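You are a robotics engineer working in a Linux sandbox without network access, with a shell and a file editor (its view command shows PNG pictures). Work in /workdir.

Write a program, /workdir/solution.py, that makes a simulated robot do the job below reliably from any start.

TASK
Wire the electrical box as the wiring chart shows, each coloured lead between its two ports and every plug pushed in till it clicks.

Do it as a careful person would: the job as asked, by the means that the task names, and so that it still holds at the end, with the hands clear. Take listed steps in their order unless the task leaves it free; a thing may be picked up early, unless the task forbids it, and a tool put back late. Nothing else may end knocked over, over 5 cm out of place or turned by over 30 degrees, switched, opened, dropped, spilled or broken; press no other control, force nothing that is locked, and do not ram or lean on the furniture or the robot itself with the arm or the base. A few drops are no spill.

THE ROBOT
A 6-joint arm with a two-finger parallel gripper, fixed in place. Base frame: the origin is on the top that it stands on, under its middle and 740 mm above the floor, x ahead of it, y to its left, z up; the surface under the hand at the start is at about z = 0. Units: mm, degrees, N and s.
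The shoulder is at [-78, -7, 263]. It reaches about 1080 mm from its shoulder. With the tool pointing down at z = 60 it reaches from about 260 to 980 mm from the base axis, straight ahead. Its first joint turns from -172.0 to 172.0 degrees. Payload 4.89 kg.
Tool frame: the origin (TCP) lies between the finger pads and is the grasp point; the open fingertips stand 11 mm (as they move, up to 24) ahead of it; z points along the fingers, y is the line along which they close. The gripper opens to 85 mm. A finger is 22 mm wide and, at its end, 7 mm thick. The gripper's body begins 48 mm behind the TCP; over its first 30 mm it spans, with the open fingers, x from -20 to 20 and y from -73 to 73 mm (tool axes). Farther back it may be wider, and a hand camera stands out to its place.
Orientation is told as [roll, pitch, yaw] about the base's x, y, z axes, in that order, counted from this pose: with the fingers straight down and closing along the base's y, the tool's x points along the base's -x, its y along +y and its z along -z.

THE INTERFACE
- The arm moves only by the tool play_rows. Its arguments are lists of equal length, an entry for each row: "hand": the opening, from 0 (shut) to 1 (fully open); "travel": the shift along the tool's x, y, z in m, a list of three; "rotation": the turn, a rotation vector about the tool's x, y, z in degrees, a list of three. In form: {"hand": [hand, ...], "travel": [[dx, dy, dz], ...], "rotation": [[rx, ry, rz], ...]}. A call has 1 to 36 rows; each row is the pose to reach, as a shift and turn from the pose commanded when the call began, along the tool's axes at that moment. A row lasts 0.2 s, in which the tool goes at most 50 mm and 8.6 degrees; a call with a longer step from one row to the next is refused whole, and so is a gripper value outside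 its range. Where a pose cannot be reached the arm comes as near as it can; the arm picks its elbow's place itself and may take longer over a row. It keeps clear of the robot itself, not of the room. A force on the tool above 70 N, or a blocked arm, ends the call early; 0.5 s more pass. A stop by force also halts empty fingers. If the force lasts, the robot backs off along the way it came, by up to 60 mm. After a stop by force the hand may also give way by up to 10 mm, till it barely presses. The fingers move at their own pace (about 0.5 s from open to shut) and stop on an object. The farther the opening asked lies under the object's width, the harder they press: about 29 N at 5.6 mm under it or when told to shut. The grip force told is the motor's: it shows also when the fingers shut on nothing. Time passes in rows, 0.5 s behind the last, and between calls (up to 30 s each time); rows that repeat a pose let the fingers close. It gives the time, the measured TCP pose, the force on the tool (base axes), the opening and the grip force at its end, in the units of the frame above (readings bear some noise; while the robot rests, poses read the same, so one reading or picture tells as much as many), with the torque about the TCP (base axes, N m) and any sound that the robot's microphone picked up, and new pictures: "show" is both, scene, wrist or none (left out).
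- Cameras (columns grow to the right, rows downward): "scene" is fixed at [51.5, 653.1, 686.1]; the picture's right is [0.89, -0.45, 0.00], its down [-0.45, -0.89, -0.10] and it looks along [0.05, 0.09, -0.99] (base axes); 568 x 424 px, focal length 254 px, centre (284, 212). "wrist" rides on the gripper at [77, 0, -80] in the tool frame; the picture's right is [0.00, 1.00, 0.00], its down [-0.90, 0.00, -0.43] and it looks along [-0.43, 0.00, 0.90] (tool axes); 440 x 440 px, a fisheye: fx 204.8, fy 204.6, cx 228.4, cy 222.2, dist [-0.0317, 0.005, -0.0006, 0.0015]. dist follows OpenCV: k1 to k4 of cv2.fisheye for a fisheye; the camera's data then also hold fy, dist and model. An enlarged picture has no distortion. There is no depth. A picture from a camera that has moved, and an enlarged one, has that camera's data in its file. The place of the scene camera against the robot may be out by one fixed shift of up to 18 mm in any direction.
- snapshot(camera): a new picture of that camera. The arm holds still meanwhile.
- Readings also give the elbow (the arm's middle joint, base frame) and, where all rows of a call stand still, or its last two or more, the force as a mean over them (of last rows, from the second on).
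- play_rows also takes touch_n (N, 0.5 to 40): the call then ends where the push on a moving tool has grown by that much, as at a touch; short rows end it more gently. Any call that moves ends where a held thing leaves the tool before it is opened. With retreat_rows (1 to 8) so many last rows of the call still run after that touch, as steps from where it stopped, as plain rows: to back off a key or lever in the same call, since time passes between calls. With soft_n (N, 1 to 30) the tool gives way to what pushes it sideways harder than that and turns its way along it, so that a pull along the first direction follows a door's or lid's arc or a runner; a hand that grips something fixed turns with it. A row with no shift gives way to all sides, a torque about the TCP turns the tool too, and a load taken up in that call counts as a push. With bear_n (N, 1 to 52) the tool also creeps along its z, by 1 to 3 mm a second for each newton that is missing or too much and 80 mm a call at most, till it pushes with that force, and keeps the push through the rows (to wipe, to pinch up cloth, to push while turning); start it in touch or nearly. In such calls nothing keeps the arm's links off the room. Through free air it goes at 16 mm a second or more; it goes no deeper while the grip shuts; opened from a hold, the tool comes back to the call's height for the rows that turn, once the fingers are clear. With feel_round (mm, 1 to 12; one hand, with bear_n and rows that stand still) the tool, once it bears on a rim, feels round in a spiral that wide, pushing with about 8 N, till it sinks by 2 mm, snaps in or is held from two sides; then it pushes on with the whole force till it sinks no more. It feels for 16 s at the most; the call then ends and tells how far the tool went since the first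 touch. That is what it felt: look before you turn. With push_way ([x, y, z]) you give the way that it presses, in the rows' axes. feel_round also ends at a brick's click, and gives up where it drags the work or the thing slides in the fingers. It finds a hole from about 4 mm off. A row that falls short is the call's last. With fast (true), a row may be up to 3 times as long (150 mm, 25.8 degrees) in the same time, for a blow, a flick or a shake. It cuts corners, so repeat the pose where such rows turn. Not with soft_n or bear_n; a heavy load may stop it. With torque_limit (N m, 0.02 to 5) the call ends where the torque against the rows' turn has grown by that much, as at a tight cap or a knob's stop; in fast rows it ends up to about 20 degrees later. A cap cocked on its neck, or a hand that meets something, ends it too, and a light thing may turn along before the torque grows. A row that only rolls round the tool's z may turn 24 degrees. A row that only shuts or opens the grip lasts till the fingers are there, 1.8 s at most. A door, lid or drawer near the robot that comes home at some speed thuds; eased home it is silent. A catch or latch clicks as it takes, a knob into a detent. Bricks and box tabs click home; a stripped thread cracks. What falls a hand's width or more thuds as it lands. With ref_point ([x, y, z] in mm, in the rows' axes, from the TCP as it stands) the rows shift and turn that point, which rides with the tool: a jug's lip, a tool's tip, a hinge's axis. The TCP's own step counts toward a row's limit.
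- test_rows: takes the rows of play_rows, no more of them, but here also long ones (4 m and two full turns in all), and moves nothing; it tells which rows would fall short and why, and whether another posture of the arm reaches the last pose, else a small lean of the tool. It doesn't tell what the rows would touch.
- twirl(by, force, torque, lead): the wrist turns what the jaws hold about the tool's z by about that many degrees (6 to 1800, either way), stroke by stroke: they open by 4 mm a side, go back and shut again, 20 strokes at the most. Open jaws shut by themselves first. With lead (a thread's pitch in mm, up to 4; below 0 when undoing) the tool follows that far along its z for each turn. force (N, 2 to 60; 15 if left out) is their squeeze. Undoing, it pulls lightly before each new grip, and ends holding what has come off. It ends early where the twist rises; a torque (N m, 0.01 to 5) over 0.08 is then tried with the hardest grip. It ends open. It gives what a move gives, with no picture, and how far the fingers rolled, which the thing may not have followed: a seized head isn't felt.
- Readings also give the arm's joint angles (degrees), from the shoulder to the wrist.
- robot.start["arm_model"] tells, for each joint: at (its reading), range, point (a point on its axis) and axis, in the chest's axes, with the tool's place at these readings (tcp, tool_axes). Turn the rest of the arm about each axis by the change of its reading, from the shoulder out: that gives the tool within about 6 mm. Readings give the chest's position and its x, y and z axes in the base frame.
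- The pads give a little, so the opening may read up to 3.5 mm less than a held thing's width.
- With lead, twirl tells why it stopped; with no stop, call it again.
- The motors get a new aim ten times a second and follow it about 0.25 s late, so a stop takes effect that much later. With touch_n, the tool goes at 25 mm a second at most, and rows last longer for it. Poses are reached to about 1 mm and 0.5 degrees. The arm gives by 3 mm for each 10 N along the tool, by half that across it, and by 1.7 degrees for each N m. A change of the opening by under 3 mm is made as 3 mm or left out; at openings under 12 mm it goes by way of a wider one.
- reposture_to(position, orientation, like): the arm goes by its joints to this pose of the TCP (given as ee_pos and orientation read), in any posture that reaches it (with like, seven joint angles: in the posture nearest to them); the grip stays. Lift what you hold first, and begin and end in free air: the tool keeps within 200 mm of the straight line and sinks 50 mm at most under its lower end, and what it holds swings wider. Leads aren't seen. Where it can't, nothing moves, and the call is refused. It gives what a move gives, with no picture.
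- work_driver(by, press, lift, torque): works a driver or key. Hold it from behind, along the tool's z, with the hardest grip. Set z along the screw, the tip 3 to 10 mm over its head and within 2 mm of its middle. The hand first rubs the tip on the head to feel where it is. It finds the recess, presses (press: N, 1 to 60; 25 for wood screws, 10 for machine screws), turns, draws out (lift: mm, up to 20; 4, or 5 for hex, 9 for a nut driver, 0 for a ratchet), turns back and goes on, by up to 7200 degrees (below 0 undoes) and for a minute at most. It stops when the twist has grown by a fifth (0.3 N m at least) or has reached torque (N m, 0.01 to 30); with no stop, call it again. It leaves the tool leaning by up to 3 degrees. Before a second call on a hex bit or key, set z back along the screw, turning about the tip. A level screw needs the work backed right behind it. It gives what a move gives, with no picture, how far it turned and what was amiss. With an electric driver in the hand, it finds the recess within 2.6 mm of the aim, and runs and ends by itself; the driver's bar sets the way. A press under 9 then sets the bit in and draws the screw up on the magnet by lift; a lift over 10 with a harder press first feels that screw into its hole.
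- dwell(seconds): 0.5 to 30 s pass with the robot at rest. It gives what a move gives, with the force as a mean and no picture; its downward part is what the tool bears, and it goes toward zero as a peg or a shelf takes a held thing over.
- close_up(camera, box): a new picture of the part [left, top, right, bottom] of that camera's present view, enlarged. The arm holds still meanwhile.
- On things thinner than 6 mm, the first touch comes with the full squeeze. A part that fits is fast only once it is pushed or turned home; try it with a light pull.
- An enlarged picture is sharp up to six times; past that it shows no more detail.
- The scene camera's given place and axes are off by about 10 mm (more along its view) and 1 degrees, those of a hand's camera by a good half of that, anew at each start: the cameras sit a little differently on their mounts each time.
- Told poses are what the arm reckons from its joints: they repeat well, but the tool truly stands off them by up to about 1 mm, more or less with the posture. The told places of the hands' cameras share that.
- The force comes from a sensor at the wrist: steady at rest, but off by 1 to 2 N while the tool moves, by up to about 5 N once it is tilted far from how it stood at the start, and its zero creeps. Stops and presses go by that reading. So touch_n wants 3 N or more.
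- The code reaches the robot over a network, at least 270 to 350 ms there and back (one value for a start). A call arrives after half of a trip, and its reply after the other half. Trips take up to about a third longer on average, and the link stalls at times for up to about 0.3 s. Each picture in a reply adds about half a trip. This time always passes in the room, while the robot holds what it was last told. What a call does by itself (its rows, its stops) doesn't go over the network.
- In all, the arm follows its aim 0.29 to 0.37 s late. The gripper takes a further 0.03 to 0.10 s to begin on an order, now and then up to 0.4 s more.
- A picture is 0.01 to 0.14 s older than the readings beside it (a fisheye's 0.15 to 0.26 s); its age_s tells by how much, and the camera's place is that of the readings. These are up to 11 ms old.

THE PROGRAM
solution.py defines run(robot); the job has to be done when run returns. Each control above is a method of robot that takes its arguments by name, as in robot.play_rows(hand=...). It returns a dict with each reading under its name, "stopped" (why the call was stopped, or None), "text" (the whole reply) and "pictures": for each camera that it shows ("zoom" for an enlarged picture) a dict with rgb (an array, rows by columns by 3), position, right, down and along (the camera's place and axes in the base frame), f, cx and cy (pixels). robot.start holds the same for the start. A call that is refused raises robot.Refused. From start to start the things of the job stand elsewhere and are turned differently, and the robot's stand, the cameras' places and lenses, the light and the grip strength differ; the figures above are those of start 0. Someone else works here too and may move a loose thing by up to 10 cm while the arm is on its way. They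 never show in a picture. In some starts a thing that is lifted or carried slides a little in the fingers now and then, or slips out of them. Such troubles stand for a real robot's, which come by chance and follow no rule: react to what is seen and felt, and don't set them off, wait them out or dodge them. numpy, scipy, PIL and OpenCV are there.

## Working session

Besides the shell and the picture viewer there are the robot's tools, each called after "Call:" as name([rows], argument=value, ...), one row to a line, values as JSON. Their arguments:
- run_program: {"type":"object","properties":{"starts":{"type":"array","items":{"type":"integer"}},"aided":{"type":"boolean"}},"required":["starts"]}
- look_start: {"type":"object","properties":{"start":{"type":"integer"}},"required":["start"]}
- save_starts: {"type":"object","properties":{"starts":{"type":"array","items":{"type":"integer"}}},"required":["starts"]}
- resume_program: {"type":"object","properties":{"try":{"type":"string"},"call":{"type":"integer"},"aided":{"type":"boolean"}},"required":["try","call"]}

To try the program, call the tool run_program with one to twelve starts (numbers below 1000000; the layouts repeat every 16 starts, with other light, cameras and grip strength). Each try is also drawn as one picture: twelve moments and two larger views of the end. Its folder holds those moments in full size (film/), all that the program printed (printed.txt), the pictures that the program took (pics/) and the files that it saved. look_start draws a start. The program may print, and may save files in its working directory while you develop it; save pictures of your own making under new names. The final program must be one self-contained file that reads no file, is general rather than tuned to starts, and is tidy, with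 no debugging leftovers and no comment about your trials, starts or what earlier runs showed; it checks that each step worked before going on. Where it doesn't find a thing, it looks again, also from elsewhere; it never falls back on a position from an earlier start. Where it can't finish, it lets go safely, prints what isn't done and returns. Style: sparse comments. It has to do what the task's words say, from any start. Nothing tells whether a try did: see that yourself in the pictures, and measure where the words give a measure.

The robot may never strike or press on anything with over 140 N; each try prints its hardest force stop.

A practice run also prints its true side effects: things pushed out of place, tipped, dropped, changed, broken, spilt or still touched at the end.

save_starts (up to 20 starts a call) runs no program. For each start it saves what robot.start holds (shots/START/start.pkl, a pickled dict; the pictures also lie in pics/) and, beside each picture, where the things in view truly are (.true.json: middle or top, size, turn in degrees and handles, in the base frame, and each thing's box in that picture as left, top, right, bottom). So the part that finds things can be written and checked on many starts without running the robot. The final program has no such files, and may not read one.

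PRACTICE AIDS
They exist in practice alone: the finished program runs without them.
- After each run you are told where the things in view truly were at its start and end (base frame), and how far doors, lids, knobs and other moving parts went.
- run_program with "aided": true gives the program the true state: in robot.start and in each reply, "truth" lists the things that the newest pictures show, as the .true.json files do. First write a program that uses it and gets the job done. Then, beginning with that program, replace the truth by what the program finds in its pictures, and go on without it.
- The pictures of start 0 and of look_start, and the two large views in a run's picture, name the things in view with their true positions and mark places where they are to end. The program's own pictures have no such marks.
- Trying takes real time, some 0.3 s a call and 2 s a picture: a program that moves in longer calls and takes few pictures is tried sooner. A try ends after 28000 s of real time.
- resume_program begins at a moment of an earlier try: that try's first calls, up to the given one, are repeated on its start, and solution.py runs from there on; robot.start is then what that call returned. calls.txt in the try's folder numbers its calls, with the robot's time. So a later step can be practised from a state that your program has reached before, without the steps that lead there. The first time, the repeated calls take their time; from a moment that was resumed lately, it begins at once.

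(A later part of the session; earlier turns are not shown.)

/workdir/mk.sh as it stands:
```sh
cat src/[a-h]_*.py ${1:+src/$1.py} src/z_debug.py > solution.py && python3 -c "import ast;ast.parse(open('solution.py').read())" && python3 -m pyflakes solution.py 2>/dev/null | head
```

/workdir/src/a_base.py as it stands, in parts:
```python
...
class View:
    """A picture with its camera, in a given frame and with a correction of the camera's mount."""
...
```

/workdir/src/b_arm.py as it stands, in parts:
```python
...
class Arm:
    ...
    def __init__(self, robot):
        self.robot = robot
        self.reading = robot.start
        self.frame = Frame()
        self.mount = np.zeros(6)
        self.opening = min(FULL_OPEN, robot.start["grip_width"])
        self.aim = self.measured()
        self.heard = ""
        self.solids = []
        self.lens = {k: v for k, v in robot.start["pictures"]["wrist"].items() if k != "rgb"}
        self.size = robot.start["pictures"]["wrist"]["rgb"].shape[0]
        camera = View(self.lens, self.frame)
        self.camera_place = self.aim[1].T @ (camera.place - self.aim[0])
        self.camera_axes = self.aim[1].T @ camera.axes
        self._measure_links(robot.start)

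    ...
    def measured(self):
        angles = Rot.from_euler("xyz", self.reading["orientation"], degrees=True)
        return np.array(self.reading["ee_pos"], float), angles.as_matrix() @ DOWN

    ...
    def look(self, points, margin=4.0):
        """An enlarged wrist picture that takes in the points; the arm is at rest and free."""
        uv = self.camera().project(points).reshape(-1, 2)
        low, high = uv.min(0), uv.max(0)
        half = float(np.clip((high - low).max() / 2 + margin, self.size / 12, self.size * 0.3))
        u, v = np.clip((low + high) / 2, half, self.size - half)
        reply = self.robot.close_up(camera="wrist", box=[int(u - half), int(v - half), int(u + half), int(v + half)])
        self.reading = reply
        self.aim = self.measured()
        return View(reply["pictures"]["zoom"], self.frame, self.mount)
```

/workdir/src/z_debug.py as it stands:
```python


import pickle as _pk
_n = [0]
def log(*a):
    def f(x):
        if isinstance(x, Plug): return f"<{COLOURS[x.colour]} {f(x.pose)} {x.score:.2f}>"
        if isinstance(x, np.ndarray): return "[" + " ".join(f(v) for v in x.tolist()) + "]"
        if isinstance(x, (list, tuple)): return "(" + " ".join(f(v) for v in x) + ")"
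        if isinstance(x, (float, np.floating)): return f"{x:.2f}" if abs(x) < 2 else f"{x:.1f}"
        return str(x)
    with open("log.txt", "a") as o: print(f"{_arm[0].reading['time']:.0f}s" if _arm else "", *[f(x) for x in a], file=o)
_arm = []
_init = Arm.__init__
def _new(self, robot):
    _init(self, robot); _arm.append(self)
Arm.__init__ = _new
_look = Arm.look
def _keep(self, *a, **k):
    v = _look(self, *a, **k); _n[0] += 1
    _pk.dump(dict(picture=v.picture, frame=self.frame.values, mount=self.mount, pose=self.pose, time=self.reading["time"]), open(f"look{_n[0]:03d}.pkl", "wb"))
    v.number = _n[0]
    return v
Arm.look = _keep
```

```bash
cd /workdir && cat src/c_bench.py src/d_plugs.py src/e_chart.py
```

```text
# ---------------------------------------------------------------- finding the bench and the ports

def mat_frames(pictures):
    """Likely bench frames, best first, from the dark mat on the table and the blue wall behind it."""
    cell, n = 6.0, 220
    points = grid([-n * cell, -n * cell, 0], [cell, 0, 0], [0, cell, 0], 2 * n + 1, 2 * n + 1)
    layers = []
    for picture, mount in pictures:
        view = View(picture, Frame(), mount)
        rgb, seen = view.sample(points).astype(np.float32) + 4, view.sees(points)
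        grey = seen & (rgb.min(2) > 0.67 * rgb.max(2)) & (rgb.max(2) > 45)
        blue = seen & (rgb[..., 2] > 1.5 * rgb[..., 0])
        layers.append(np.dstack([np.log(rgb.mean(2)), grey, blue]).astype(np.float32))
    deep, wide = (int(round(half / cell)) for half in MAT_HALF)
    found = []
    for heading in np.arange(0, 180, 2.0):
        spin = cv2.getRotationMatrix2D((n, n), heading, 1)
        score, wall = 0, 0
        for layer in layers:
            light, grey, blue = np.moveaxis(cv2.warpAffine(layer, spin, layer.shape[:2]), 2, 0)
            wall = wall + blue
            for axis, half, span, weight in ((1, deep, (3, 2 * wide), 1.0), (0, wide, (2 * deep, 3), 0.6)):
                rise = np.roll(light, -2, axis) - np.roll(light, 2, axis)
                rise *= (np.roll(grey, -2, axis) > 0.9) & (np.roll(grey, 2, axis) > 0.9)
                for side in (1, -1):
                    edge = cv2.boxFilter(np.clip((side * rise - 0.15) / 0.25, 0, 1), -1, span)
                    score = score + weight * np.roll(edge, -side * half, axis)
        v, u = np.unravel_index(np.argmax(score), score.shape)
        band = wall[max(v - wide, 0):v + wide]
        facing = heading if band[:, u + 85:u + 130].sum() >= band[:, max(u - 130, 0):max(u - 85, 0)].sum() else heading - 180
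        found.append((score[v, u], turn([heading, 0, 0]) @ [(u - n) * cell, (v - n) * cell, 0], facing))
    _, middle, heading = max(found, key=lambda f: f[0])
    return [Frame(*(middle - MAT_MIDDLE * ahead(h)), wrap(h)) for h in (heading, heading + 180)]


def hole_response(view, middle, half_y, half_z, scale):
    """How much each place of the port face around a point looks like a dark hole in a light frame."""
    y, z = np.meshgrid(np.arange(-10 * scale, 10 * scale + 1), np.arange(-8 * scale, 8 * scale + 1))
    hole = np.clip(6.2 * scale - abs(y) + 0.5, 0, 1) * np.clip(4.2 * scale - abs(z) + 0.5, 0, 1)
    pattern = cv2.GaussianBlur((1 - hole).astype(np.float32), (0, 0), 0.4 * scale)
    points = grid(middle + [0, -half_y - 10, -half_z - 8], [0, 1 / scale, 0], [0, 0, 1 / scale],
                  2 * (half_y + 10) * scale + 1, 2 * (half_z + 8) * scale + 1)
    face = view.sample(points, view.rgb.astype(np.float32).mean(2))
    response = cv2.matchTemplate(face, pattern, cv2.TM_CCOEFF_NORMED)
    inner = points[8 * scale:-8 * scale, 10 * scale:-10 * scale]
    return response * view.sees(inner, 6), inner


def first_ports(view):
    """Matches the holes in a wide picture to the pattern of ports: {port: pixel}."""
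    response, points = hole_response(view, np.array([0, 0, 70.0]), 330, 110, 2)
    peaks = points[(response > 0.72) & (response == cv2.dilate(response, np.ones((21, 21))))][:80]
    holes, model = peaks[:, 1] + 1j * peaks[:, 2], PORTS[:, 1] + 1j * PORTS[:, 2]
    best, best_score = {}, 7.0
    for (a, b), (i, j) in itertools.product(itertools.permutations(holes, 2), ((0, 4), (1, 5), (1, 4), (7, 10))):
        scale = (b - a) / (model[j] - model[i])
        if not 0.75 < abs(scale) < 1.3 or abs(np.angle(scale)) > 0.25:
            continue
        gaps = np.abs((a + scale * (model - model[i]))[:, None] - holes)
        score = np.sum(np.clip(1.3 - gaps.min(1) / 8, 0, 1))
        if score > best_score:
            best_score = score
            best = {k: view.project(peaks[gaps[k].argmin()]) for k in range(12) if gaps[k].min() < 8}
    return best


def port_pixels(view, reach):
    """The exact pixel of each port that shows within reach (mm) of where it is expected."""
    found = {}
    for k in np.flatnonzero(view.sees(PORTS, 10)):
        response, points = hole_response(view, PORTS[k], reach, reach, 4)
        v, u = np.unravel_index(np.argmax(response), response.shape)
        if response[v, u] > 0.88 and 0 < v < response.shape[0] - 1 and 0 < u < response.shape[1] - 1:
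            fine = [0.5 * (a - c) / (a - 2 * b + c) for a, b, c in (response[v, u - 1:u + 2], response[v - 1:v + 2, u])]
            found[k] = view.project(points[v, u] + np.array([0, *fine]) / 4)
    return found


def adjust(sightings, frame, mount):
    """The bench frame and the camera's mount that best explain all sightings of the ports."""
    def residuals(values):
        errors = [View(picture, Frame(*values[:4]), values[4:]).project(PORTS[list(found)]) - list(found.values())
                  for picture, found in sightings if found]
        return np.concatenate([np.concatenate(errors).ravel(), values[2:3] / 3, values[4:7] / 30, values[7:] / 2])
    fit = least_squares(residuals, np.concatenate([frame.values, mount]), loss="soft_l1", f_scale=0.5)
    return Frame(*fit.x[:4]), fit.x[4:], float(np.sqrt(np.mean(fit.fun ** 2)))


FURNITURE = (Block((0, -248, 0), (75, 248, 168)), Block((75, -230, 0), (150, 230, 120)),
             Block((345, -900, 0), (400, 900, 1000)))
CHART_ROOM = Block((-110, -260, -300), (230, 235, 3), (20, -480, 95, -5, 58, 0))
CALIBRATION_POSES = ((-170, 0, 200, 0, 35, 0), (-110, 90, 140, 0, 45, 0), (-110, 50, 150, -35, 35, 0),
                     (-110, 0, 230, 0, 5, 0), (-110, -60, 150, 35, 35, 0), (-110, -90, 140, 0, 45, 0),
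                     (-90, 0, 110, 0, 35, 0))


def find_box(arm):
    """Finds the box from afar, then looks at its ports from several sides to calibrate the camera."""
    pictures = [(picture, None) for picture in arm.robot.start["pictures"].values()]
    for attempt in range(3):
        for frame in mat_frames(pictures):
            arm.frame = frame
            high = pose_at([-200, (0, 120, -120)[attempt], 350], 0, 10)
            if arm.follow([raised(arm.pose, 360), high], opening=FULL_OPEN, rest=1):
                continue
            view = arm.look(PORTS, 30)
            sightings = [(view.picture, first_ports(view))]
            if sightings[0][1]:
                arm.frame, arm.mount, _ = adjust(sightings, arm.frame, arm.mount)
                arm.solids = [*FURNITURE, CHART_ROOM]
                if calibrate(arm, sightings):
                    return
            pictures = pictures[-2:] + [(arm.snapshot().picture, None)]
        pictures.append((arm.robot.snapshot(camera="scene")["pictures"]["scene"], None))
    raise Trouble("the box was not found")


def calibrate(arm, sightings):
    for pose in np.array(CALIBRATION_POSES, float):
        if arm.clearance(arm.line(arm.pose, [pose], 15.0), FULL_OPEN, True) < 20 or arm.follow([pose], rest=2):
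            continue
        facing = pose[1] - pose[0] * math.tan(math.radians(pose[3]))
        view = arm.look(PORTS[np.abs(PORTS[:, 1] - facing) < min(200, 40 + 0.8 * pose[2])], 10)
        sightings.append((view.picture, port_pixels(view, 12)))
        arm.frame, arm.mount, _ = adjust(sightings, arm.frame, arm.mount)
    sightings = [(picture, port_pixels(View(picture, arm.frame, arm.mount), 3)) for picture, _ in sightings]
    if sum(len(found) >= 4 for _, found in sightings) < 4:
        return False
    arm.frame, arm.mount, error = adjust(sightings, arm.frame, arm.mount)
    log("CAL", arm.frame.values, arm.mount, error)
    return error < 0.8


# ---------------------------------------------------------------- seeing plugs

CORNERS = np.array(list(itertools.product((-1, 1), repeat=3)), float)
RING = np.array([[0, math.cos(a), math.sin(a)] for a in np.arange(12) * math.pi / 6])
PARTS = {"body": np.concatenate([CORNERS * (BODY - 1.5 * (1 - np.eye(3)[i])) for i in range(3)]),
         "nose": CORNERS * NOSE + [BODY[0] + NOSE[0], 0, 0],
         "cone": np.concatenate([RING * 3.75 + [-BODY[0], 0, 0], RING * 2.9 + [-BODY[0] - 6.7, 0, 0]])}
GROUND = grid([TABLE_EDGE + 8, -440, 0], [6, 0, 0], [0, 6, 0], 55, 148).reshape(-1, 3)
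TABLE_GAIN = 0.38
CELL = 1.5
HEADINGS = np.arange(-180.0, 180.0, 10.0)


def on_mat(points, margin=0.0):
    return (np.abs(points[..., 0] - MAT_MIDDLE) < MAT_HALF[0] + margin) & (np.abs(points[..., 1]) < MAT_HALF[1] + margin)


def opponents(rgb):
    r, g, b = np.moveaxis(np.log(rgb + 12.0), -1, 0)
    return (r - (g + b) / 2) + 0.866j * (g - b)


def neutral_tint(view):
    """The camera's colour cast, from the bluish mat."""
    points = GROUND[view.sees(GROUND) & on_mat(GROUND)]
    return opponents(np.median(view.sample(points), 0)) + 0.018 + 0.01j


class Sight:
    """A view taken apart into brightness and the colours of the leads."""

    def __init__(self, view, tint):
        self.view = view
        rgb = cv2.GaussianBlur(view.rgb.astype(np.float32), (0, 0), 0.6)
        colour = opponents(rgb) - tint
        off_hue = np.abs(wrap(np.angle(colour, deg=True)[..., None] - HUES))
        self.chroma = np.abs(colour).astype(np.float32)
        self.kind = np.where(off_hue.min(2) < 30, off_hue.argmin(2), -1)
        self.light = np.log(rgb.max(2) + 12)
        ground = GROUND[view.sees(GROUND)]
        levels = view.sample(ground, self.light) - TABLE_GAIN * ~on_mat(ground) if len(ground) > 20 else self.light
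        self.mat_light = float(np.median(levels))

    def mask(self, colour):
        if colour == WHITE:
            return ramp(self.chroma, 0.16, 0.09) * ramp(self.light - self.mat_light, 0.1, 0.28)
        return ramp(self.chroma, 0.07, 0.15) * (self.kind == colour)

    def leads(self, points, hidden=()):
        """For each colour, how surely a lead shows at the points; white is told only from the dark mat."""
        shown = np.ones(self.light.shape, np.float32)
        for plug in hidden:
            plug.paint(self.view, shown, 0, 3)
        masks = np.array([self.view.sample(points, self.mask(colour) * shown) for colour in range(len(COLOURS))])
        masks[WHITE] *= on_mat(points, -6)
        return masks * self.view.sees(points)

    def tone(self, colour):
        """Falls at the outline of a plug of this colour."""
        if colour == WHITE:
            return self.light - 1.5 * np.clip(self.chroma - 0.08, 0, 0.3)
        return np.sqrt(self.chroma * (self.kind == colour) + np.float32(0.1))


class Plug:
    def __init__(self, colour, pose, score=0.0):
        self.colour, self.pose, self.score = colour, np.array(pose, float), score
        self.place, self.heading, self.axes = self.pose[:3], self.pose[3], turn(self.pose[3:])
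        self.on_side = abs(self.pose[5]) > 45
        self.half_width, self.half_height = BODY[[2, 1]] if self.on_side else BODY[1:]
        propped = self.place[2] > self.half_height + 1.8 or abs(self.pose[4]) > 5
        height = max(self.place[2], self.half_height + BODY[0] * abs(self.axes[2, 0])) if propped else self.half_height
        self.upright = pose_at([*self.place[:2], height], wrap(self.heading), self.pose[4] * propped)

    def points(self, local):
        return self.place + np.asarray(local, float) @ self.axes.T

    def hull(self, view, part="body"):
        return cv2.convexHull(view.project(self.points(PARTS[part])).astype(np.float32))

    def paint(self, view, image, value, grow=0):
        for part in PARTS:
            hull = self.hull(view, part).round().astype(np.int32)
            cv2.fillConvexPoly(image, hull, value)
            cv2.polylines(image, [hull], True, value, 2 * grow + 1)

    def outline(self, view):
        """Points of the plug on its visible outline, their outward normals in the picture, and which are dark."""
        camera = (view.place - self.place) @ self.axes
        hulls = {part: self.hull(view, part) for part in PARTS}
        in_front = {"nose": camera[0] > BODY[0], "cone": camera[0] < -BODY[0]}
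        hiders = {"body": [part for part in in_front if in_front[part]],
                  "nose": [] if in_front["nose"] else ["body"], "cone": [] if in_front["cone"] else ["body"]}
        points, normals, dark = [], [], []
        for part, corners in PARTS.items():
            uv = view.project(self.points(corners))
            ring = cv2.convexHull(uv.astype(np.float32), returnPoints=False)[:, 0]
            lengths = np.linalg.norm(uv[np.roll(ring, -1)] - uv[ring], axis=1)
            ends = np.cumsum(lengths)
            for at in (np.arange(count := 48 if part == "body" else 14) + 0.5) / count * ends[-1]:
                k = int(np.searchsorted(ends, at))
                a, b, share = ring[k], ring[(k + 1) % len(ring)], 1 - (ends[k] - at) / lengths[k]
                pixel, (du, dv) = uv[a] + share * (uv[b] - uv[a]), (uv[b] - uv[a]) / lengths[k]
                if all(cv2.pointPolygonTest(hulls[other], tuple(pixel), False) < 0 for other in hiders[part]):
                    points.append(corners[a] + share * (corners[b] - corners[a]))
                    normals.append(np.array([dv, -du]) * np.sign(np.dot([dv, -du], pixel - uv.mean(0))))
                    dark.append(part != "body")
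        return np.array(points), np.array(normals), np.array(dark)


def outline_scorer(plug, sight, blur):
    """A function that rates poses near the plug's by the contrast along the outline, blurred over so many mm."""
    view = sight.view
    points, normals, dark = plug.outline(view)
    across = np.linalg.norm(np.ptp(view.project(plug.place + view.axes[:, :2].T * [[0.7], [-0.7]]), axis=0)) / 1.4
    reach = max(blur * across, 0.9)
    layers = cv2.GaussianBlur(np.dstack([sight.tone(plug.colour), -sight.light]), (0, 0), 0.5 * reach)
    layer = dark.astype(int)
    either_way = 0.6 if plug.colour == WHITE else 0.0

    def score(poses):
        uv = view.project(poses[:, None, :3] + points @ turn(poses[:, 3:]).transpose(0, 2, 1))
        drop = (pixels(layers, uv - reach * normals) - pixels(layers, uv + reach * normals))[:, np.arange(len(layer)), layer]
        drop = np.maximum(drop, -either_way * drop * ~dark)
        return np.mean(drop / (drop + np.where(dark, 0.35, 0.2)), 1)
    return score


def fit_plug(plug, sights, spread, blurs=(1.6, 0.8, 0.4), rest=None):
    """Moves a plug till its outline fits the pictures; rest draws it to a pose that it is likely to have."""
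    noise = np.random.default_rng(0)
    spread = np.array(spread, float)
    step = np.diag(spread)
    for blur in blurs:
        scorers = [outline_scorer(plug, sight, blur) for sight in sights]
        pose = plug.pose
        for _ in range(5):
            moves = noise.standard_normal((110, 6)) @ step
            moves[0] = 0
            poses = pose + np.concatenate([moves[:, :3] @ turn([plug.heading, 0, 0]).T, moves[:, 3:]], 1)
            scores = np.mean([scorer(poses) for scorer in scorers], 0)
            strain = 0 if rest is None else np.log1p(np.sum(((poses - rest[0]) / rest[1]) ** 2, 1))
            best = np.argsort(0.012 * strain - scores)[:16]
            pose = poses[best[:8]].mean(0)
            values, vectors = np.linalg.eigh(0.7 * moves[best].T @ moves[best] / len(best) + 0.2 * step.T @ step)
            step = (vectors * np.sqrt(np.maximum(values, 0))).T
        plug = Plug(plug.colour, pose, float(np.mean([scorer(pose[None]) for scorer in scorers])))
        step = np.linalg.qr(np.concatenate([step, np.diag(0.12 * blur * spread)]))[1]
    return plug


@functools.cache
def plug_kernels():
    """For each heading, the kernels that pick out a plug's body, its surroundings, and its dark ends."""
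    offsets = grid([-36, -36, 0], [CELL, 0, 0], [0, CELL, 0], 49, 49).reshape(-1, 3)
    x, y, _ = np.moveaxis(offsets @ turn([[heading, 0, 0] for heading in HEADINGS]), -1, 0)

    def zone(at_x, half_x, at_y, half_y):
        weights = ramp(half_x - np.abs(x - at_x), -0.7, 0.7) * ramp(half_y - np.abs(np.abs(y) - at_y), -0.7, 0.7)
        return (weights / weights.sum(1, keepdims=True)).astype(np.float32).T
    nose, cord = zone(22, 4, 0, 5), zone(-29, 4, 0, 1.8)
    ends = 0.5 * zone(-20, 2.5, 0, 2.5) + 0.25 * nose - 0.25 * cord - 0.3 * zone(-22, 4, 8, 3) - 0.2 * zone(23, 4, 12, 3)
    return zone(0, 15, 0, 7), 0.15 * cord - 0.2 * nose - 0.2 * zone(0, 14, 14, 3), ends


def find_plugs(sight, colour, low, high, seated, solids):
    """The loose plugs of a colour that lie between two corners on the table, best first."""
    view, low = sight.view, np.array(low, float) - 36
    points = grid([*low, 11], [CELL, 0, 0], [0, CELL, 0], *((np.array(high) + 36 - low) / CELL).astype(int))
    free = np.ones(sight.light.shape, np.float32)
    for plug in seated:
        plug.paint(view, free, 0, 2)
    valid = view.sees(points) * view.sample(points, free) * np.all([solid.distance(points - [8, 0, 0]) > 0 for solid in solids], 0)
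    body = (view.sample(points, sight.mask(colour)) * valid).astype(np.float32)
    hollows = cv2.morphologyEx(view.sample(points, sight.light), cv2.MORPH_BLACKHAT, np.ones((11, 11)))
    dark = (ramp(hollows, 0.1, 0.55) * valid).astype(np.float32)
    likely = (cv2.blur(body, (9, 9)) > 0.55) & (cv2.dilate(dark, np.ones((33, 33))) > 0.3)
    v, u = np.nonzero(likely[24:-24, 24:-24])
    if not len(v):
        return []
    body, dark = (sliding_window_view(layer, (49, 49))[v, u].reshape(len(v), -1) for layer in (body, dark))
    inner, around, ends = plug_kernels()
    match = (body @ inner) ** 2 * (0.45 + body @ around + dark @ ends)
    places, found = points[v + 24, u + 24] - 4 * UP, []
    while match.max() > 0.45 and len(found) < 8:
        k, first = np.unravel_index(match.argmax(), match.shape)
        gaps = np.linalg.norm(places - places[k], axis=1)
        for way in (first, (first + len(HEADINGS) // 2) % len(HEADINGS)):
            plug = fit_plug(Plug(colour, pose_at(places[k], HEADINGS[way])), [sight], (2.5, 2.5, 0, 6, 0, 0), (1.6, 0.8))
            plug.score += 0.5 * match[gaps < 4, way].max()
            found.append(plug)
        match[gaps < 14] = 0
    return distinct(found)


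def distinct(plugs):
    """Leaves out the plugs that claim a part of a better one."""
    spine = [[x, 0, 0] for x in (-20, -8, 0, 8, 21)]
    kept = []
    for plug in sorted(plugs, key=lambda p: -p.score):
        if all(np.linalg.norm(plug.points(spine)[:, None] - other.points(spine), axis=2).min() > 7.5 for other in kept):
            kept.append(plug)
    return kept


def settle_plug(plug, sights):
    """The exact pose of a plug on the table: flat or on its side, perhaps propped up by a cord."""
    fits = []
    for roll, height in ((0, BODY[2]), (90, BODY[1])):
        rest = pose_at([*plug.place[:2], height], plug.heading, 0, roll), np.array([1e3, 1e3, 1.0, 1e3, 3.0, 5.0])
        flat = fit_plug(Plug(plug.colour, rest[0]), sights, (2, 2, 0, 4, 0, 0), (1.6, 0.7))
        fits.append(fit_plug(flat, sights, (1.5, 1, 2, 2, 5, 7), (1.2, 0.6, 0.35), rest))
    return max(fits, key=lambda fit: fit.score)


# ---------------------------------------------------------------- the chart

CHART = np.array([95.0, -480.0, 95.0, -8.0, 58.0, 0.0])
CHART_MARKS = np.array([[up, pitch * (2.5 - i), 0] for pitch, up in ((55.0, 0), (66.0, 123)) for i in range(6)])
CHART_POSES = ((-130, -220, 330, -35, 55, 0), (-160, -150, 340, -40, 55, 0), (-150, -280, 230, -25, 60, 0),
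               (-200, -60, 330, -50, 50, 0), (-60, -200, 380, -60, 50, 0))


def chart_pose(sight):
    """Finds the sheet beside the box by its dark strip of port numbers and the coloured ends of its lines."""
    edges = [((x, y), (step, 0)) for x, step in ((7, 1), (-37, -1)) for y in np.arange(-165, 166, 55)]
    edges += [((x, 172 * side), (0, side)) for x in (-4, -15, -26) for side in (-1, 1)]
    points, normals = (np.pad(part, ((0, 0), (0, 1))) for part in np.array(edges, float).transpose(1, 0, 2))
    painted = cv2.GaussianBlur(ramp(sight.chroma, 0.07, 0.15), (0, 0), 2.5)
    pose = CHART
    for spans, counts, reach in (((126, 84, 16), (43, 29, 17), 6.0), ((8, 8, 2), (9, 9, 9), 2.5)):
        moves = np.array(list(itertools.product(*(np.linspace(-s, s, n) for s, n in zip(spans, counts)))))
        poses = pose + np.pad(np.insert(moves, 2, 0, 1), ((0, 0), (0, 2)))

        def sample(local, image):
            return sight.view.sample(poses[:, None, :3] + local @ turn(poses[:, 3:]).transpose(0, 2, 1), image)
        strip = np.tanh((sample(points + reach * normals, sight.light) - sample(points - reach * normals, sight.light)) / 0.5)
        marks = sample(CHART_MARKS, painted) - sample(CHART_MARKS + [16, 0, 0] * np.sign(CHART_MARKS[:, :1] - 60), painted)
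        pose = poses[(np.clip(strip, 0, 1).mean(1) + marks.mean(1)).argmax()]
    return pose


def chart_wiring(sight, pose):
    """The lower and upper port of each colour, or None where more than one end in a row is unclear."""
    patch = grid([-4, -4, 0], [2, 0, 0], [0, 2, 0], 5, 5).reshape(-1, 3)
    points = pose[:3] + (CHART_MARKS[:, None] + patch) @ turn(pose[3:]).T
    light = sight.view.sample(points, sight.light)
    shares = np.array([sight.view.sample(points, sight.mask(colour)) for colour in range(WHITE)])
    white = (1 - shares.sum(0)) * (light > np.median(light) - 0.2)
    shares = (np.concatenate([shares, [white]]) * sight.view.sees(points)).mean(2)
    wiring = np.stack([linear_sum_assignment(-shares[:, row:row + 6])[1] + row for row in (0, 6)], 1)
    one_white = np.sort(shares[WHITE].reshape(2, 6))[:, -2].max() < 0.3
    return wiring if one_white and np.sort(np.take_along_axis(shares, wiring, 1), 0)[1].min() > 0.6 else None


def read_chart(arm, tint):
    corners = CHART[:3] + np.array([[x, y, 0] for x in (-110, 190) for y in (-250, 250)]) @ turn(CHART[3:]).T
    for pose in np.array(CHART_POSES, float):
        if arm.travel(pose, FULL_OPEN):
            sight = Sight(arm.look(corners), tint)
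            place = chart_pose(sight)
            wiring = chart_wiring(sight, place)
            if wiring is not None:
                arm.solids = [*FURNITURE, Block((-108, -222, -200), (212, 220, 3), place)]
                return wiring
    raise Trouble("the chart could not be read")
```

```bash
cd /workdir && cat off.py dump.py; sed -n 1,25p t2.py; ls runs | tail -5
```

```text
import pickle,glob,sys,os
import numpy as np
np.set_printoptions(precision=2,suppress=True,linewidth=170)
G={}
for f in sorted(glob.glob('/workdir/src/[a-h]_*.py')): exec(compile(open(f).read(),f,'exec'),G)
globals().update(G)
def load(run):
    d=pickle.load(open(f'/workdir/runs/{run}/data.pkl','rb'))
    fr=Frame(*d['frame']); d['F']=fr
    d['V']={k:View(p,fr,d['mount']) for k,p in d['pics'].items()}
    T=[]
    tr=[d['truth'][i] for i in sorted(d['truth']) if i<3]
    seen={}
    for t in tr:
        for th in (t['things'] if isinstance(t,dict) else t or []):
            if 'plug' in th['name']: seen[(th['name'],tuple(th['centre']))]=th
    for th in seen.values():
        c=fr.axes.T@(th['centre']-fr.origin); h=wrap(th['yaw']+90-fr.values[3])
        T.append((th['name'].split()[0],c-5.5*ahead(h),h))
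    d['T']=T
    return d
RUNS=[os.path.basename(os.path.dirname(p)) for p in sorted(glob.glob('/workdir/runs/*/data.pkl'))]
def look(run,n):
    d=pickle.load(open(glob.glob(f'/workdir/runs/{run}*')[0]+f'/look{n:03d}.pkl','rb')); v=View(d['picture'],Frame(*d['frame']),d['mount']); v.pose=d['pose']; v.time=d['time']; return v
def nlooks(run): return len(glob.glob(f'/workdir/runs/{run}*/look*.pkl'))
import sys,pickle,cv2,numpy as np
def dump(run,names,out,cols,sc=1):
    d=pickle.load(open(f'runs/{run}/data.pkl','rb'))
    return [(f'{run[4:]} {n}',d['pics'][n]['rgb']) for n in (names or d['pics']) if n in d['pics']]
def sheet(items,out,cols,sc=1):
    ims=[]
    for n,im in items:
        im=cv2.resize(im[...,::-1].copy(),None,fx=sc,fy=sc,interpolation=cv2.INTER_CUBIC if sc>1 else cv2.INTER_AREA)
        cv2.putText(im,n,(3,14),0,0.5,(0,255,255),1); ims.append(im)
    H=max(i.shape[0] for i in ims);W=max(i.shape[1] for i in ims)
    ims=[cv2.copyMakeBorder(i,0,H-i.shape[0],0,W-i.shape[1],0) for i in ims]
    while len(ims)%cols: ims.append(ims[0]*0)
    cv2.imwrite(out,np.vstack([np.hstack(ims[i:i+cols]) for i in range(0,len(ims),cols)]))
if __name__=='__main__':
    it=[]
    for r in ['011_start16','011_start17','011_start18']: it+=dump(r,['s0','s1','s2'],0,0)
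    print(it[0][1].shape)
    sheet(it,'v/t.png',3,0.8)
from off import *
from dump import sheet
import time
def draw(im,view,p,col=(255,0,255)):
    pts,n,dk=p.outline(view)
    for (u,v),d in zip(view.project(p.points(pts)),dk): cv2.circle(im,(int(u*16),int(v*16)),10,(0,255,255) if d else col,-1,cv2.LINE_AA,4)
if __name__=='__main__':
  items=[]
  for r in RUNS:
    d=load(r); tint=neutral_tint(d['V']['s1'])
    t0=time.time(); good=[];bad=[];wh=[]
    for k,(lo,hi) in dict(s0=(110,450),s1=(-150,150),s2=(-450,-110)).items():
        S=Sight(d['V'][k],tint); im=S.view.rgb.copy()
        for c in range(6):
            for p in find_plugs(S,c,(-335,lo),(35,hi)):
                ts=[t for t in d['T'] if t[0]==COLOURS[c] and np.linalg.norm(t[1]-p.place)<8]
                if ts: good.append([*(p.place-ts[0][1])[:2],wrap(p.heading-ts[0][2]),p.score,p.match,-p.other])
                else: (wh if c==5 else bad).append((c,*p.pose[[0,1,3]].round().astype(int).tolist(),round(p.score,2),round(float(p.match),2),round(p.other,2)))
                draw(im,S.view,p)
        items.append((r[4:]+k,im))
    g=np.array(good)
    print(r,len(g),'/',len(d['T']),'err',np.abs(g[:,:3]).max(0),'min score,match',g[:,3:].min(0),round(time.time()-t0,1),'\n   bad',bad,'\n   white',wh)
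  sheet([(n,im[220:440,40:300]) for n,im in items[2::3]],'v/t.png',4,1.5)
013_start30
013_start34
013_start35
014_start16
014_start18
```

```bash
cd /workdir && python3 - <<'E'
s=open('src/b_arm.py').read()
s=s.replace("""        self.reading = reply
        self.aim = self.measured()
        return View(reply""","""        self.aim = self.measured()
        return View(reply""")
open('src/b_arm.py','w').write(s)
E
sh mk.sh
```

```text
(no output)
```

Call:
run_program(starts=[16,18])

```text
start 16: the program ran to its end; ended at 1304 s after 837 calls; force stops 0; side effects: none; picture: runs/015_start16/film.png
truly, at the start (base frame, mm): green lead middle [96.0, 807.0, 3.0]; green plug middle [192.0, 818.0, 7.0], turned -82.0 degrees; green plug middle [199.0, 766.0, 7.0], turned -82.0 degrees; red lead middle [-41.0, 712.0, 3.0]; red plug middle [39.0, 783.0, 7.0], turned -62.0 degrees; red plug middle [63.0, 737.0, 7.0], turned -62.0 degrees; orange lead middle [72.0, 682.0, 3.0]; orange plug middle [174.0, 715.0, 7.0], turned -86.0 degrees; orange plug middle [178.0, 663.0, 7.0], turned -86.0 degrees; yellow lead middle [83.0, 548.0, 3.0]; yellow plug middle [189.0, 553.0, 7.0], turned -102.0 degrees; yellow plug middle [179.0, 502.0, 7.0], turned -102.0 degrees; blue lead middle [32.0, 446.0, 3.0]; blue plug middle [139.0, 457.0, 7.0], turned -98.0 degrees; blue plug middle [131.0, 406.0, 7.0], turned -98.0 degrees; white lead middle [-32.0, 356.0, 3.0]
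truly, at the end (base frame, mm): green lead middle [126.0, 508.0, 44.0]; green plug middle [209.0, 440.0, 40.0], turned -90.0 degrees; green plug middle [209.0, 561.0, 106.0], turned -87.0 degrees; red lead middle [138.0, 792.0, 20.0]; red plug middle [207.0, 698.0, 40.0], turned -96.0 degrees; red plug middle [155.0, 799.0, 11.0], turned -149.0 degrees; orange lead middle [118.0, 449.0, 41.0]; orange plug middle [209.0, 504.0, 39.0], turned -90.0 degrees; orange plug middle [209.0, 410.0, 106.0], turned -90.0 degrees; yellow lead middle [33.0, 776.0, 11.0]; yellow plug middle [-143.0, 812.0, -5.0], turned 90.0 degrees; yellow plug middle [209.0, 760.0, 40.0], turned -90.0 degrees; blue lead middle [30.0, 554.0, 15.0]; blue plug middle [209.0, 568.0, 40.0], turned -90.0 degrees; blue plug middle [-143.0, 510.0, -9.0], turned 91.0 degrees; white lead middle [119.0, 552.0, 46.0]
seated 9 {np.int64(0): 25, (np.int64(0), np.float64(-6.0), np.float64(3.0)): 2, np.int64(1): 1, (np.int64(1), np.float64(-9.0), np.float64(-6.0)): 1, np.int64(5): 1, (np.int64(5), np.float64(-3.0), np.float64(-3.0)): 1, (np.int64(0), np.float64(-3.0), np.float64(8.0)): 16, 'side': 1, (np.int64(0), np.float64(-4.0), np.float64(8.0)): 5, (np.int64(0), np.float64(-4.0), np.float64(9.0)): 1, (np.int64(0), np.float64(-2.0), np.float64(8.0)): 1}

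start 18: the program ran to its end; ended at 1123 s after 712 calls; force stops 0; side effects: none; picture: runs/015_start18/film.png
truly, at the start (base frame, mm): green lead middle [941.0, -114.0, 3.0]; green plug middle [997.0, -206.0, 7.0], turned -163.0 degrees; green plug middle [947.0, -221.0, 7.0], turned -163.0 degrees; red lead middle [839.0, -72.0, 3.0]; red plug middle [896.0, -162.0, 7.0], turned -162.0 degrees; red plug middle [847.0, -178.0, 7.0], turned -162.0 degrees; orange lead middle [745.0, -70.0, 3.0]; orange plug middle [791.0, -167.0, 7.0], turned -168.0 degrees; orange plug middle [740.0, -177.0, 7.0], turned -168.0 degrees; yellow lead middle [567.0, -74.0, 3.0]; yellow plug middle [593.0, -178.0, 7.0], turned 180.0 degrees; yellow plug middle [541.0, -178.0, 7.0], turned 180.0 degrees; blue lead middle [321.0, -71.0, 3.0]; blue plug middle [354.0, -173.0, 7.0], turned -176.0 degrees; blue plug middle [302.0, -177.0, 7.0], turned -176.0 degrees; white lead middle [233.0, -126.0, 3.0]
truly, at the end (base frame, mm): green lead middle [512.0, -129.0, 47.0]; green plug middle [440.0, -209.0, 40.0], turned 180.0 degrees; green plug middle [561.0, -209.0, 106.0], turned -178.0 degrees; red lead middle [713.0, -99.0, 11.0]; red plug middle [785.0, -181.0, 7.0], turned -156.0 degrees; red plug middle [696.0, -209.0, 40.0], turned -180.0 degrees; orange lead middle [446.0, -120.0, 51.0]; orange plug middle [410.0, -209.0, 106.0], turned 180.0 degrees; orange plug middle [504.0, -209.0, 40.0], turned -180.0 degrees; yellow lead middle [692.0, -116.0, 48.0]; yellow plug middle [760.0, -209.0, 40.0], turned -180.0 degrees; yellow plug middle [638.0, -209.0, 106.0], turned 180.0 degrees; blue lead middle [650.0, -126.0, 51.0]; blue plug middle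 [568.0, -209.0, 41.0], turned 180.0 degrees; blue plug middle [714.0, -209.0, 106.0], turned -180.0 degrees; white lead middle [555.0, -130.0, 60.0]
seated 11 {'side': 1, np.int64(0): 25, (np.int64(0), np.float64(-2.0), np.float64(8.0)): 3, (np.int64(0), np.float64(-2.0), np.float64(7.0)): 22}
```

```bash
cd /workdir && grep -v -E "costs|carry" runs/015_start18/log.txt | cut -c1-230 | head -130
```

```text
29s CAL [599.8 -218.7 0.30 -90.0] [2.2 -0.71 1.71 -0.27 -0.19 -0.34] 0.14
38s chart [1 6 4 11 0 8 5 9 3 7 2 10] [137.0 -482.0 95.0]
43s survey 11 <red [-45.6 245.3 7.0 19.4 0.00 0.00] 1.04> <red [-62.1 294.3 7.0 18.8 0.00 0.00] 1.02> <orange [-46.7 139.6 7.0 11.7 0.00 0.00] 1.10> <orange [-57.7 189.8 7.0 12.4 0.00 0.00] 1.02> <yellow [-46.1 -59.3 7.0 -0.29 0.0
43s next <orange [-46.7 139.6 7.0 11.7 0.00 0.00] 1.10> 4
51s examine 14 <orange [-47.2 139.4 7.0 11.8 0.00 0.00] 1.28>
55s grasp 15 <orange [-47.2 139.2 7.3 11.8 0.38 0.19] 0.58> 0.58 0.07 (0 35 0) -1.50 1.50
61s width 18.1 [0.01 0.52 0.24 -0.03 0.40 0.16] [0.28 0.58 -0.76]
72s held 16 [-0.53 -0.21 -0.17 0.72 -0.02 0.16] (0.52 0.52 0.52) 18.1
80s push stopped in row 11: the force on the tool changed by as much as was asked; the commanded pose now lies on the row's line, as far along as the tool got -18.3 [4.7 1.10 -3.6] 
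82s press -15.6 [-19.0 0.17 1.03] heard: snap
88s seated 17 4 [1.08 -0.02 0.31 0.16 -0.33 0.00] 0.52
92s survey 18 <red [-45.9 245.1 7.0 20.3 0.00 0.00] 1.04> <red [-62.3 294.7 7.0 18.6 0.00 0.00] 1.01> <orange [-97.3 -70.6 7.0 -2.4 0.00 0.00] 0.97> <yellow [-45.6 -7.0 7.0 0.19 0.00 0.00] 1.10> <yellow [-45.9 -58.9 7.0 -1.91 0.00
92s next <red [-45.9 245.1 7.0 20.3 0.00 0.00] 1.04> 1
100s examine 21 <red [-45.7 245.3 7.0 18.1 0.00 0.00] 1.24>
104s grasp 22 <red [-45.7 245.4 6.7 18.2 0.65 0.19] 0.55> 0.56 0.07 (0 35 0) -1.50 1.50
110s width 18.1 [-0.25 0.47 -0.36 0.01 -0.10 0.00] [0.12 1.08 -1.05]
119s held 23 [-0.06 -0.35 0.20 0.41 0.26 0.22] (0.52 0.52 0.52) 18.1
128s push stopped in row 11: the force on the tool changed by as much as was asked; the commanded pose now lies on the row's line, as far along as the tool got -20.0 [-1.40 0.00 -1.60] 
130s press -15.2 [-17.3 -2.7 0.25] heard: snap
135s seated 24 1 [1.87 0.65 -0.06 0.25 -0.47 0.00] 0.56
139s survey 25 <red [-87.8 194.6 7.0 37.1 0.00 0.00] 0.98> <orange [-97.1 -70.5 7.0 -0.95 0.00 0.00] 1.00> <yellow [-45.7 -7.2 7.0 0.02 0.00 0.00] 1.12> <yellow [-45.8 -59.1 7.0 -1.94 0.00 0.00] 1.06> <green [-2.9 346.1 7.0 17.7 0
139s next <yellow [-45.7 -7.2 7.0 0.02 0.00 0.00] 1.12> 0
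146s examine 28 <yellow [-46.1 -7.2 7.0 -0.15 0.00 0.00] 1.30>
151s grasp 29 <yellow [-46.1 -7.3 6.8 -0.23 0.68 -0.00] 0.58> 0.58 0.07 (0 35 0) -1.50 1.50
157s width 18.1 [-0.63 0.03 0.14 0.09 0.00 0.08] [-0.32 0.50 -1.12]
167s held 30 [0.73 -0.01 -0.48 -0.10 0.17 0.17] (0.54 0.53 0.53) 18.1
176s push stopped in row 12: the force on the tool changed by as much as was asked; the commanded pose now lies on the row's line, as far along as the tool got -19.1 [-1.40 0.50 -1.70] 
178s press -14.7 [-17.4 -2.0 0.24] heard: snap
183s seated 31 0 [2.4 0.34 -0.16 0.01 -0.24 0.00] 0.53
187s survey 32 <red [-57.5 195.3 7.0 -132.4 0.00 0.00] 0.75> <orange [-97.2 -69.9 7.0 -0.52 0.00 0.00] 1.03> <yellow [-128.3 149.6 7.0 -8.1 0.00 0.00] 0.96> <green [-2.7 346.2 7.0 18.8 0.00 0.00] 1.06> <green [-18.6 395.3 7.0 18.8
187s next <blue [-50.8 -246.2 7.0 3.5 0.00 0.00] 0.99> 3
195s examine 35 <blue [-51.0 -246.1 7.0 3.9 0.00 0.00] 1.19>
199s grasp 36 <blue [-50.9 -246.2 6.6 4.1 0.64 -0.00] 0.50> 0.50 0.12 (0 35 0) -1.50 1.50
205s width 18.1 [-0.43 -0.10 0.14 -0.11 0.00 0.41] [-0.41 0.55 -0.41]
215s held 37 [0.10 0.00 -0.63 0.61 0.04 -0.07] (0.50 0.50 0.50) 18.1
224s push stopped in row 11: the force on the tool changed by as much as was asked; the commanded pose now lies on the row's line, as far along as the tool got -19.7 [1.00 1.00 -1.00] 
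226s press -15.2 [-18.1 1.63 -0.27] heard: snap
232s seated 38 3 [2.3 0.02 -0.24 0.02 -0.47 0.00] 0.53
236s survey 39 <red [-57.8 195.7 7.0 -135.0 0.00 0.00] 0.75> <orange [-71.7 -32.4 7.0 52.4 0.00 0.00] 0.79> <yellow [-128.4 149.7 7.0 -7.9 0.00 0.00] 0.96> <green [-2.6 346.2 7.0 19.0 0.00 0.00] 1.06> <green [-18.6 395.4 7.0 19.0 
236s next <green [-2.6 346.2 7.0 19.0 0.00 0.00] 1.06> 5
244s examine 42 <green [-2.7 346.1 7.0 17.4 0.00 0.00] 1.20>
248s grasp 43 <green [-2.6 346.2 6.5 17.4 0.45 0.64] 0.52> 0.50 2.7 (0 15 0) 0 1.50
254s width 18.1 [0.72 -0.23 -0.05 0.09 0.20 0.00] [0.16 0.48 -0.50]
275s survey 44 <red [-57.8 195.0 7.0 -131.8 0.00 0.00] 0.76> <orange [-71.9 -32.2 7.0 52.1 0.00 0.00] 0.78> <yellow [-128.3 148.0 7.0 -2.4 0.00 0.00] 0.96> <green [-193.3 114.4 7.0 -1.34 0.00 0.00] 0.89> <green [-217.8 90.3 7.0 -4
275s next <green [-193.3 114.4 7.0 -1.34 0.00 0.00] 0.89> 5
282s examine 47 <green [-217.5 88.9 7.0 -48.0 0.00 0.00] 1.03> <green [-191.7 113.4 7.0 1.82 0.00 0.00] 1.00>
287s grasp 48 <green [-217.6 89.1 7.0 -47.8 0.58 -1.40] 0.44> 0.43 3.6 (0 15 0) 13 1.50
293s width 18.1 [-0.41 -0.59 0.35 -0.04 -0.10 -0.29] [0.28 1.51 0.09]
315s survey 49 <red [-57.6 195.0 7.0 -133.0 0.00 0.00] 0.75> <orange [-71.6 -32.2 7.0 52.1 0.00 0.00] 0.78> <yellow [-128.1 148.0 7.0 -3.1 0.00 0.00] 0.97> <green [-191.8 105.0 7.0 -1.50 0.00 0.00] 0.95> <green [-217.5 55.0 7.0 6.
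315s next <green [-191.8 105.0 7.0 -1.50 0.00 0.00] 0.95> 5
322s examine 52 <green [-189.9 104.6 7.0 -1.75 0.00 0.00] 1.09>
327s grasp 53 <green [-190.3 104.2 7.8 -1.80 -1.03 -0.53] 0.43> 0.43 0.07 (0 35 0) -1.50 1.50
333s width 18.1 [-0.50 -0.49 0.04 0.19 0.20 -0.16] [0.04 0.80 -1.08]
344s held 54 [1.07 -0.02 0.85 0.67 -1.71 0.09] (0.44 0.44 0.44) 18.1
353s push stopped in row 12: the force on the tool changed by as much as was asked; the commanded pose now lies on the row's line, as far along as the tool got -18.5 [0.80 1.00 -1.90] 
355s press -14.4 [-18.1 0.74 -0.04] heard: snap
361s seated 55 5 [2.9 -0.17 -0.57 0.27 -0.47 0.00] 0.49
365s survey 56 <red [-56.9 195.0 7.0 -128.8 0.00 0.00] 0.73> <orange [-71.9 -32.2 7.0 52.3 0.00 0.00] 0.79> <yellow [-128.1 147.7 7.0 -3.6 0.00 0.00] 0.98> <green [-169.6 -331.4 7.0 -47.6 0.00 0.00] 0.93> <blue [-138.9 -77.8 7.0 -
365s next <white [10.0 -357.7 7.0 -10.2 0.00 0.00] 0.88> 2
373s examine 59 <white [10.4 -358.1 7.0 -9.9 0.00 0.00] 1.05>
378s grasp 60 <white [10.5 -358.1 6.6 -9.9 0.86 0.11] 0.50> 0.53 3.0 (0 0 0) 0 1.50
384s width 18.1 [-0.72 0.44 -0.20 0.21 0.30 0.10] [0.76 0.20 0.15]
406s survey 61 <red [-57.5 195.1 7.0 -133.0 0.00 0.00] 0.75> <orange [-71.9 -32.0 7.0 52.0 0.00 0.00] 0.80> <yellow [-128.2 148.1 7.0 -3.4 0.00 0.00] 0.98> <green [-144.3 -322.8 7.0 -68.6 0.00 0.00] 0.93> <blue [-138.9 -77.6 7.0 -
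406s next <white [-165.3 -243.0 7.0 13.7 0.00 0.00] 1.15> 2
413s examine 64 <white [-163.2 -240.9 7.0 10.7 0.00 0.00] 1.08> <white [-139.7 -218.8 7.0 -13.1 0.00 0.00] 0.95>
417s grasp 65 <white [-164.8 -241.3 9.7 11.2 -5.5 -2.1] 0.60> 0.48 0.99 (0 41 0) -1.50 5.2
424s width 18.1 [0.39 -0.23 0.08 -0.21 0.10 -0.00] [-0.05 -0.39 -0.88]
434s held 66 [0.02 -0.21 -0.10 0.49 -0.50 -0.67] (0.63 0.62 0.62) 18.1
443s push stopped in row 12: the force on the tool changed by as much as was asked; the commanded pose now lies on the row's line, as far along as the tool got -19.1 [-0.80 0.40 -1.50] 
445s press -14.7 [-17.1 -1.19 0.72] heard: snap
450s seated 67 2 [2.5 0.24 0.02 0.27 -1.09 0.00] 0.60
454s survey 68 <red [-56.9 194.7 7.0 -133.4 0.00 0.00] 0.75> <orange [-71.7 -32.2 7.0 52.3 0.00 0.00] 0.79> <yellow [-128.1 147.8 7.0 -2.5 0.00 0.00] 0.98> <green [-144.7 -325.7 7.0 -67.1 0.00 0.00] 0.94> <blue [-138.8 -77.9 7.0 -
454s next <green [-144.7 -325.7 7.0 -67.1 0.00 0.00] 0.94> 9
461s examine 71 <green [-144.8 -324.8 7.0 -68.4 0.00 0.00] 1.15>
466s grasp 72 <green [-144.9 -324.7 7.2 -68.4 0.50 -0.04] 0.47> 0.46 0.08 (0 35 0) -1.50 1.50
472s width 18.1 [-0.05 0.25 0.14 0.20 -0.20 -0.08] [-0.46 0.80 -0.46]
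477s held 73 [2.3 -0.27 -0.42 -0.30 0.57 -0.25] (0.39 0.41 0.40) 18.1
486s push stopped in row 12: the force on the tool changed by as much as was asked; the commanded pose now lies on the row's line, as far along as the tool got -17.2 [-0.80 0.90 -1.20] 
488s press -12.9 [-17.8 -0.29 0.18] heard: snap
494s seated 74 9 [2.5 0.03 -0.10 0.26 -0.46 0.00] 0.47
497s survey 75 <red [-56.9 194.8 7.0 -132.7 0.00 0.00] 0.76> <orange [-71.9 -32.4 7.0 52.5 0.00 0.00] 0.78> <yellow [-128.3 147.6 7.0 -3.1 0.00 0.00] 0.97> <blue [-137.6 -77.1 7.0 -16.6 0.00 0.00] 0.76> <white [-126.4 -3.4 7.0 -92
497s next <white [-126.4 -3.4 7.0 -92.4 0.00 0.00] 0.93> 10
505s examine 78 <white [-123.8 -6.3 7.0 -89.5 0.00 0.00] 0.89>
510s grasp 79 <white [-125.4 -3.6 9.0 -89.9 -0.01 89.7] 0.54> 0.47 2.7 (0 35 0) -1.50 5.2
516s width 14.1 [0.44 -0.46 0.44 0.19 0.10 -0.08] [0.21 0.37 -0.05]
536s survey 80 <red [-56.2 195.2 7.0 -129.8 0.00 0.00] 0.75> <orange [-72.0 -32.6 7.0 52.6 0.00 0.00] 0.77> <yellow [-128.1 148.0 7.0 -2.7 0.00 0.00] 0.97> <blue [-137.7 -76.8 7.0 -17.1 0.00 0.00] 0.77> <white [-191.1 82.2 7.0 -65
536s next <white [-191.1 82.2 7.0 -65.5 0.00 0.00] 1.04> 10
543s examine 83 <white [-191.3 81.7 7.0 -65.8 0.00 0.00] 1.18>
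547s grasp 84 <white [-191.4 81.7 7.0 -65.8 0.47 -0.24] 0.62> 0.63 0.48 (0 35 0) -1.50 5.2
554s width 18.1 [0.15 -0.07 0.44 -0.42 0.10 0.08] [-0.33 1.30 -0.17]
559s held 85 [0.40 -0.13 -0.75 0.08 0.31 0.34] (0.61 0.60 0.60) 18.1
567s push stopped in row 9: the force on the tool changed by as much as was asked; the commanded pose now lies on the row's line, as far along as the tool got -23.9 [-1.40 0.40 -1.10] 
570s held 86 [0.71 -0.09 0.18 0.00 0.03 0.12] (0.61 0.61 0.61) 18.1
579s push stopped in row 12: the force on the tool changed by as much as was asked; the commanded pose now lies on the row's line, as far along as the tool got -18.4 [-0.40 0.30 -1.20] 
581s press -14.1 [-18.2 0.61 0.39] heard: snap
586s seated 87 10 [2.00 0.41 0.02 0.34 -0.71 0.00] 0.59
590s survey 88 <red [-56.5 194.9 7.0 -133.1 0.00 0.00] 0.76> <orange [-71.2 -32.1 7.0 52.4 0.00 0.00] 0.73> <yellow [-128.0 147.9 7.0 -2.9 0.00 0.00] 0.97> <blue [-137.7 -76.9 7.0 -17.0 0.00 0.00] 0.79>
590s next <yellow [-128.0 147.9 7.0 -2.9 0.00 0.00] 0.97> 8
596s examine 91 <yellow [-127.6 147.2 7.0 -3.5 0.00 0.00] 1.10>
600s grasp 92 <yellow [-127.6 147.5 7.3 -3.1 2.3 1.52] 0.52> 0.52 0.39 (0 35 0) -1.50 5.2
606s width 18.1 [-0.07 0.28 -0.06 0.21 -0.20 0.25] [0.10 0.74 -0.17]
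611s held 93 [0.81 0.12 0.55 0.08 1.86 -0.07] (0.51 0.52 0.52) 18.1
616s push stopped in row 12: the force on the tool changed by as much as was asked; the commanded pose now lies on the row's line, as far along as the tool got -19.1 [-0.10 0.10 -1.10] 
618s press -14.5 [-18.1 -0.09 0.98] heard: snap
624s seated 94 8 [1.52 0.10 0.09 0.30 -0.64 0.00] 0.51
628s survey 95 <red [-58.4 192.3 7.0 35.1 0.00 0.00] 0.91> <orange [-72.1 -32.5 7.0 52.8 0.00 0.00] 0.74> <blue [-138.0 -76.6 7.0 -17.4 0.00 0.00] 0.80>
628s next <blue [-138.0 -76.6 7.0 -17.4 0.00 0.00] 0.80> 7
634s examine 98 <blue [-137.3 -77.0 7.0 -16.7 0.00 0.00] 0.80>
638s grasp 99 <blue [-137.5 -77.0 7.6 -16.8 2.3 0.28] 0.43> 0.42 2.7 (0 41 0) -6 5.2
644s width 18.1 [0.01 0.16 0.54 0.04 0.00 0.00] [-0.81 -0.14 -1.54]
649s held 100 [1.92 0.25 0.14 1.24 1.49 -0.18] (0.39 0.38 0.38) 18.1
658s push stopped in row 12: the force on the tool changed by as much as was asked; the commanded pose now lies on the row's line, as far along as the tool got -18.7 [-0.50 0.20 -1.70] 
660s press -14.4 [-17.6 -1.83 -0.35] heard: snap
666s seated 101 7 [1.55 0.10 0.10 0.10 -1.06 0.00] 0.49
669s survey 102 <red [-59.0 192.0 7.0 33.8 0.00 0.00] 0.90> <orange [-71.6 -31.6 7.0 37.9 0.00 0.00] 0.73>
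669s next <red [-59.0 192.0 7.0 33.8 0.00 0.00] 0.90> 6
675s examine 105 <red [-58.6 192.4 7.0 34.4 0.00 0.00] 1.16>
679s grasp 106 <red [-58.7 192.2 7.2 34.4 0.45 0.03] 0.54> 0.55 4.6 (0 15 -20) -13 1.50
686s width 18.9 [-0.14 0.00 0.03 -0.06 -0.09 0.14] [-0.71 0.53 -0.62]
703s survey 107 <red [-57.6 192.4 7.0 30.9 0.00 0.00] 0.91> <orange [-71.2 -31.2 7.0 37.5 0.00 0.00] 0.73>
703s next <orange [-71.2 -31.2 7.0 37.5 0.00 0.00] 0.73> 11
709s examine 110 <orange [-71.9 -31.1 7.0 35.3 0.00 0.00] 0.81>
714s grasp 111 <orange [-72.1 -31.0 6.9 35.3 0.61 0.29] 0.51> 0.55 4.5 (0 35 0) -1.50 5.2
720s width 18.1 [0.34 0.45 0.54 -0.05 0.10 0.08] [0.62 1.66 -0.52]
725s held 112 [1.16 0.11 -0.00 0.84 0.36 -0.23] (0.49 0.49 0.49) 18.1
730s push stopped in row 10: the force on the tool changed by as much as was asked; the commanded pose now lies on the row's line, as far along as the tool got -20.1 [0.90 1.00 -0.90] 
732s press -15.7 [-18.3 1.18 0.62] heard: snap
737s seated 113 11 [0.97 0.55 0.14 0.16 -0.19 0.00] 0.49
741s survey 114 <red [-57.3 192.3 7.0 31.1 0.00 0.00] 0.92>
741s next <red [-57.3 192.3 7.0 31.1 0.00 0.00] 0.92> 6
```

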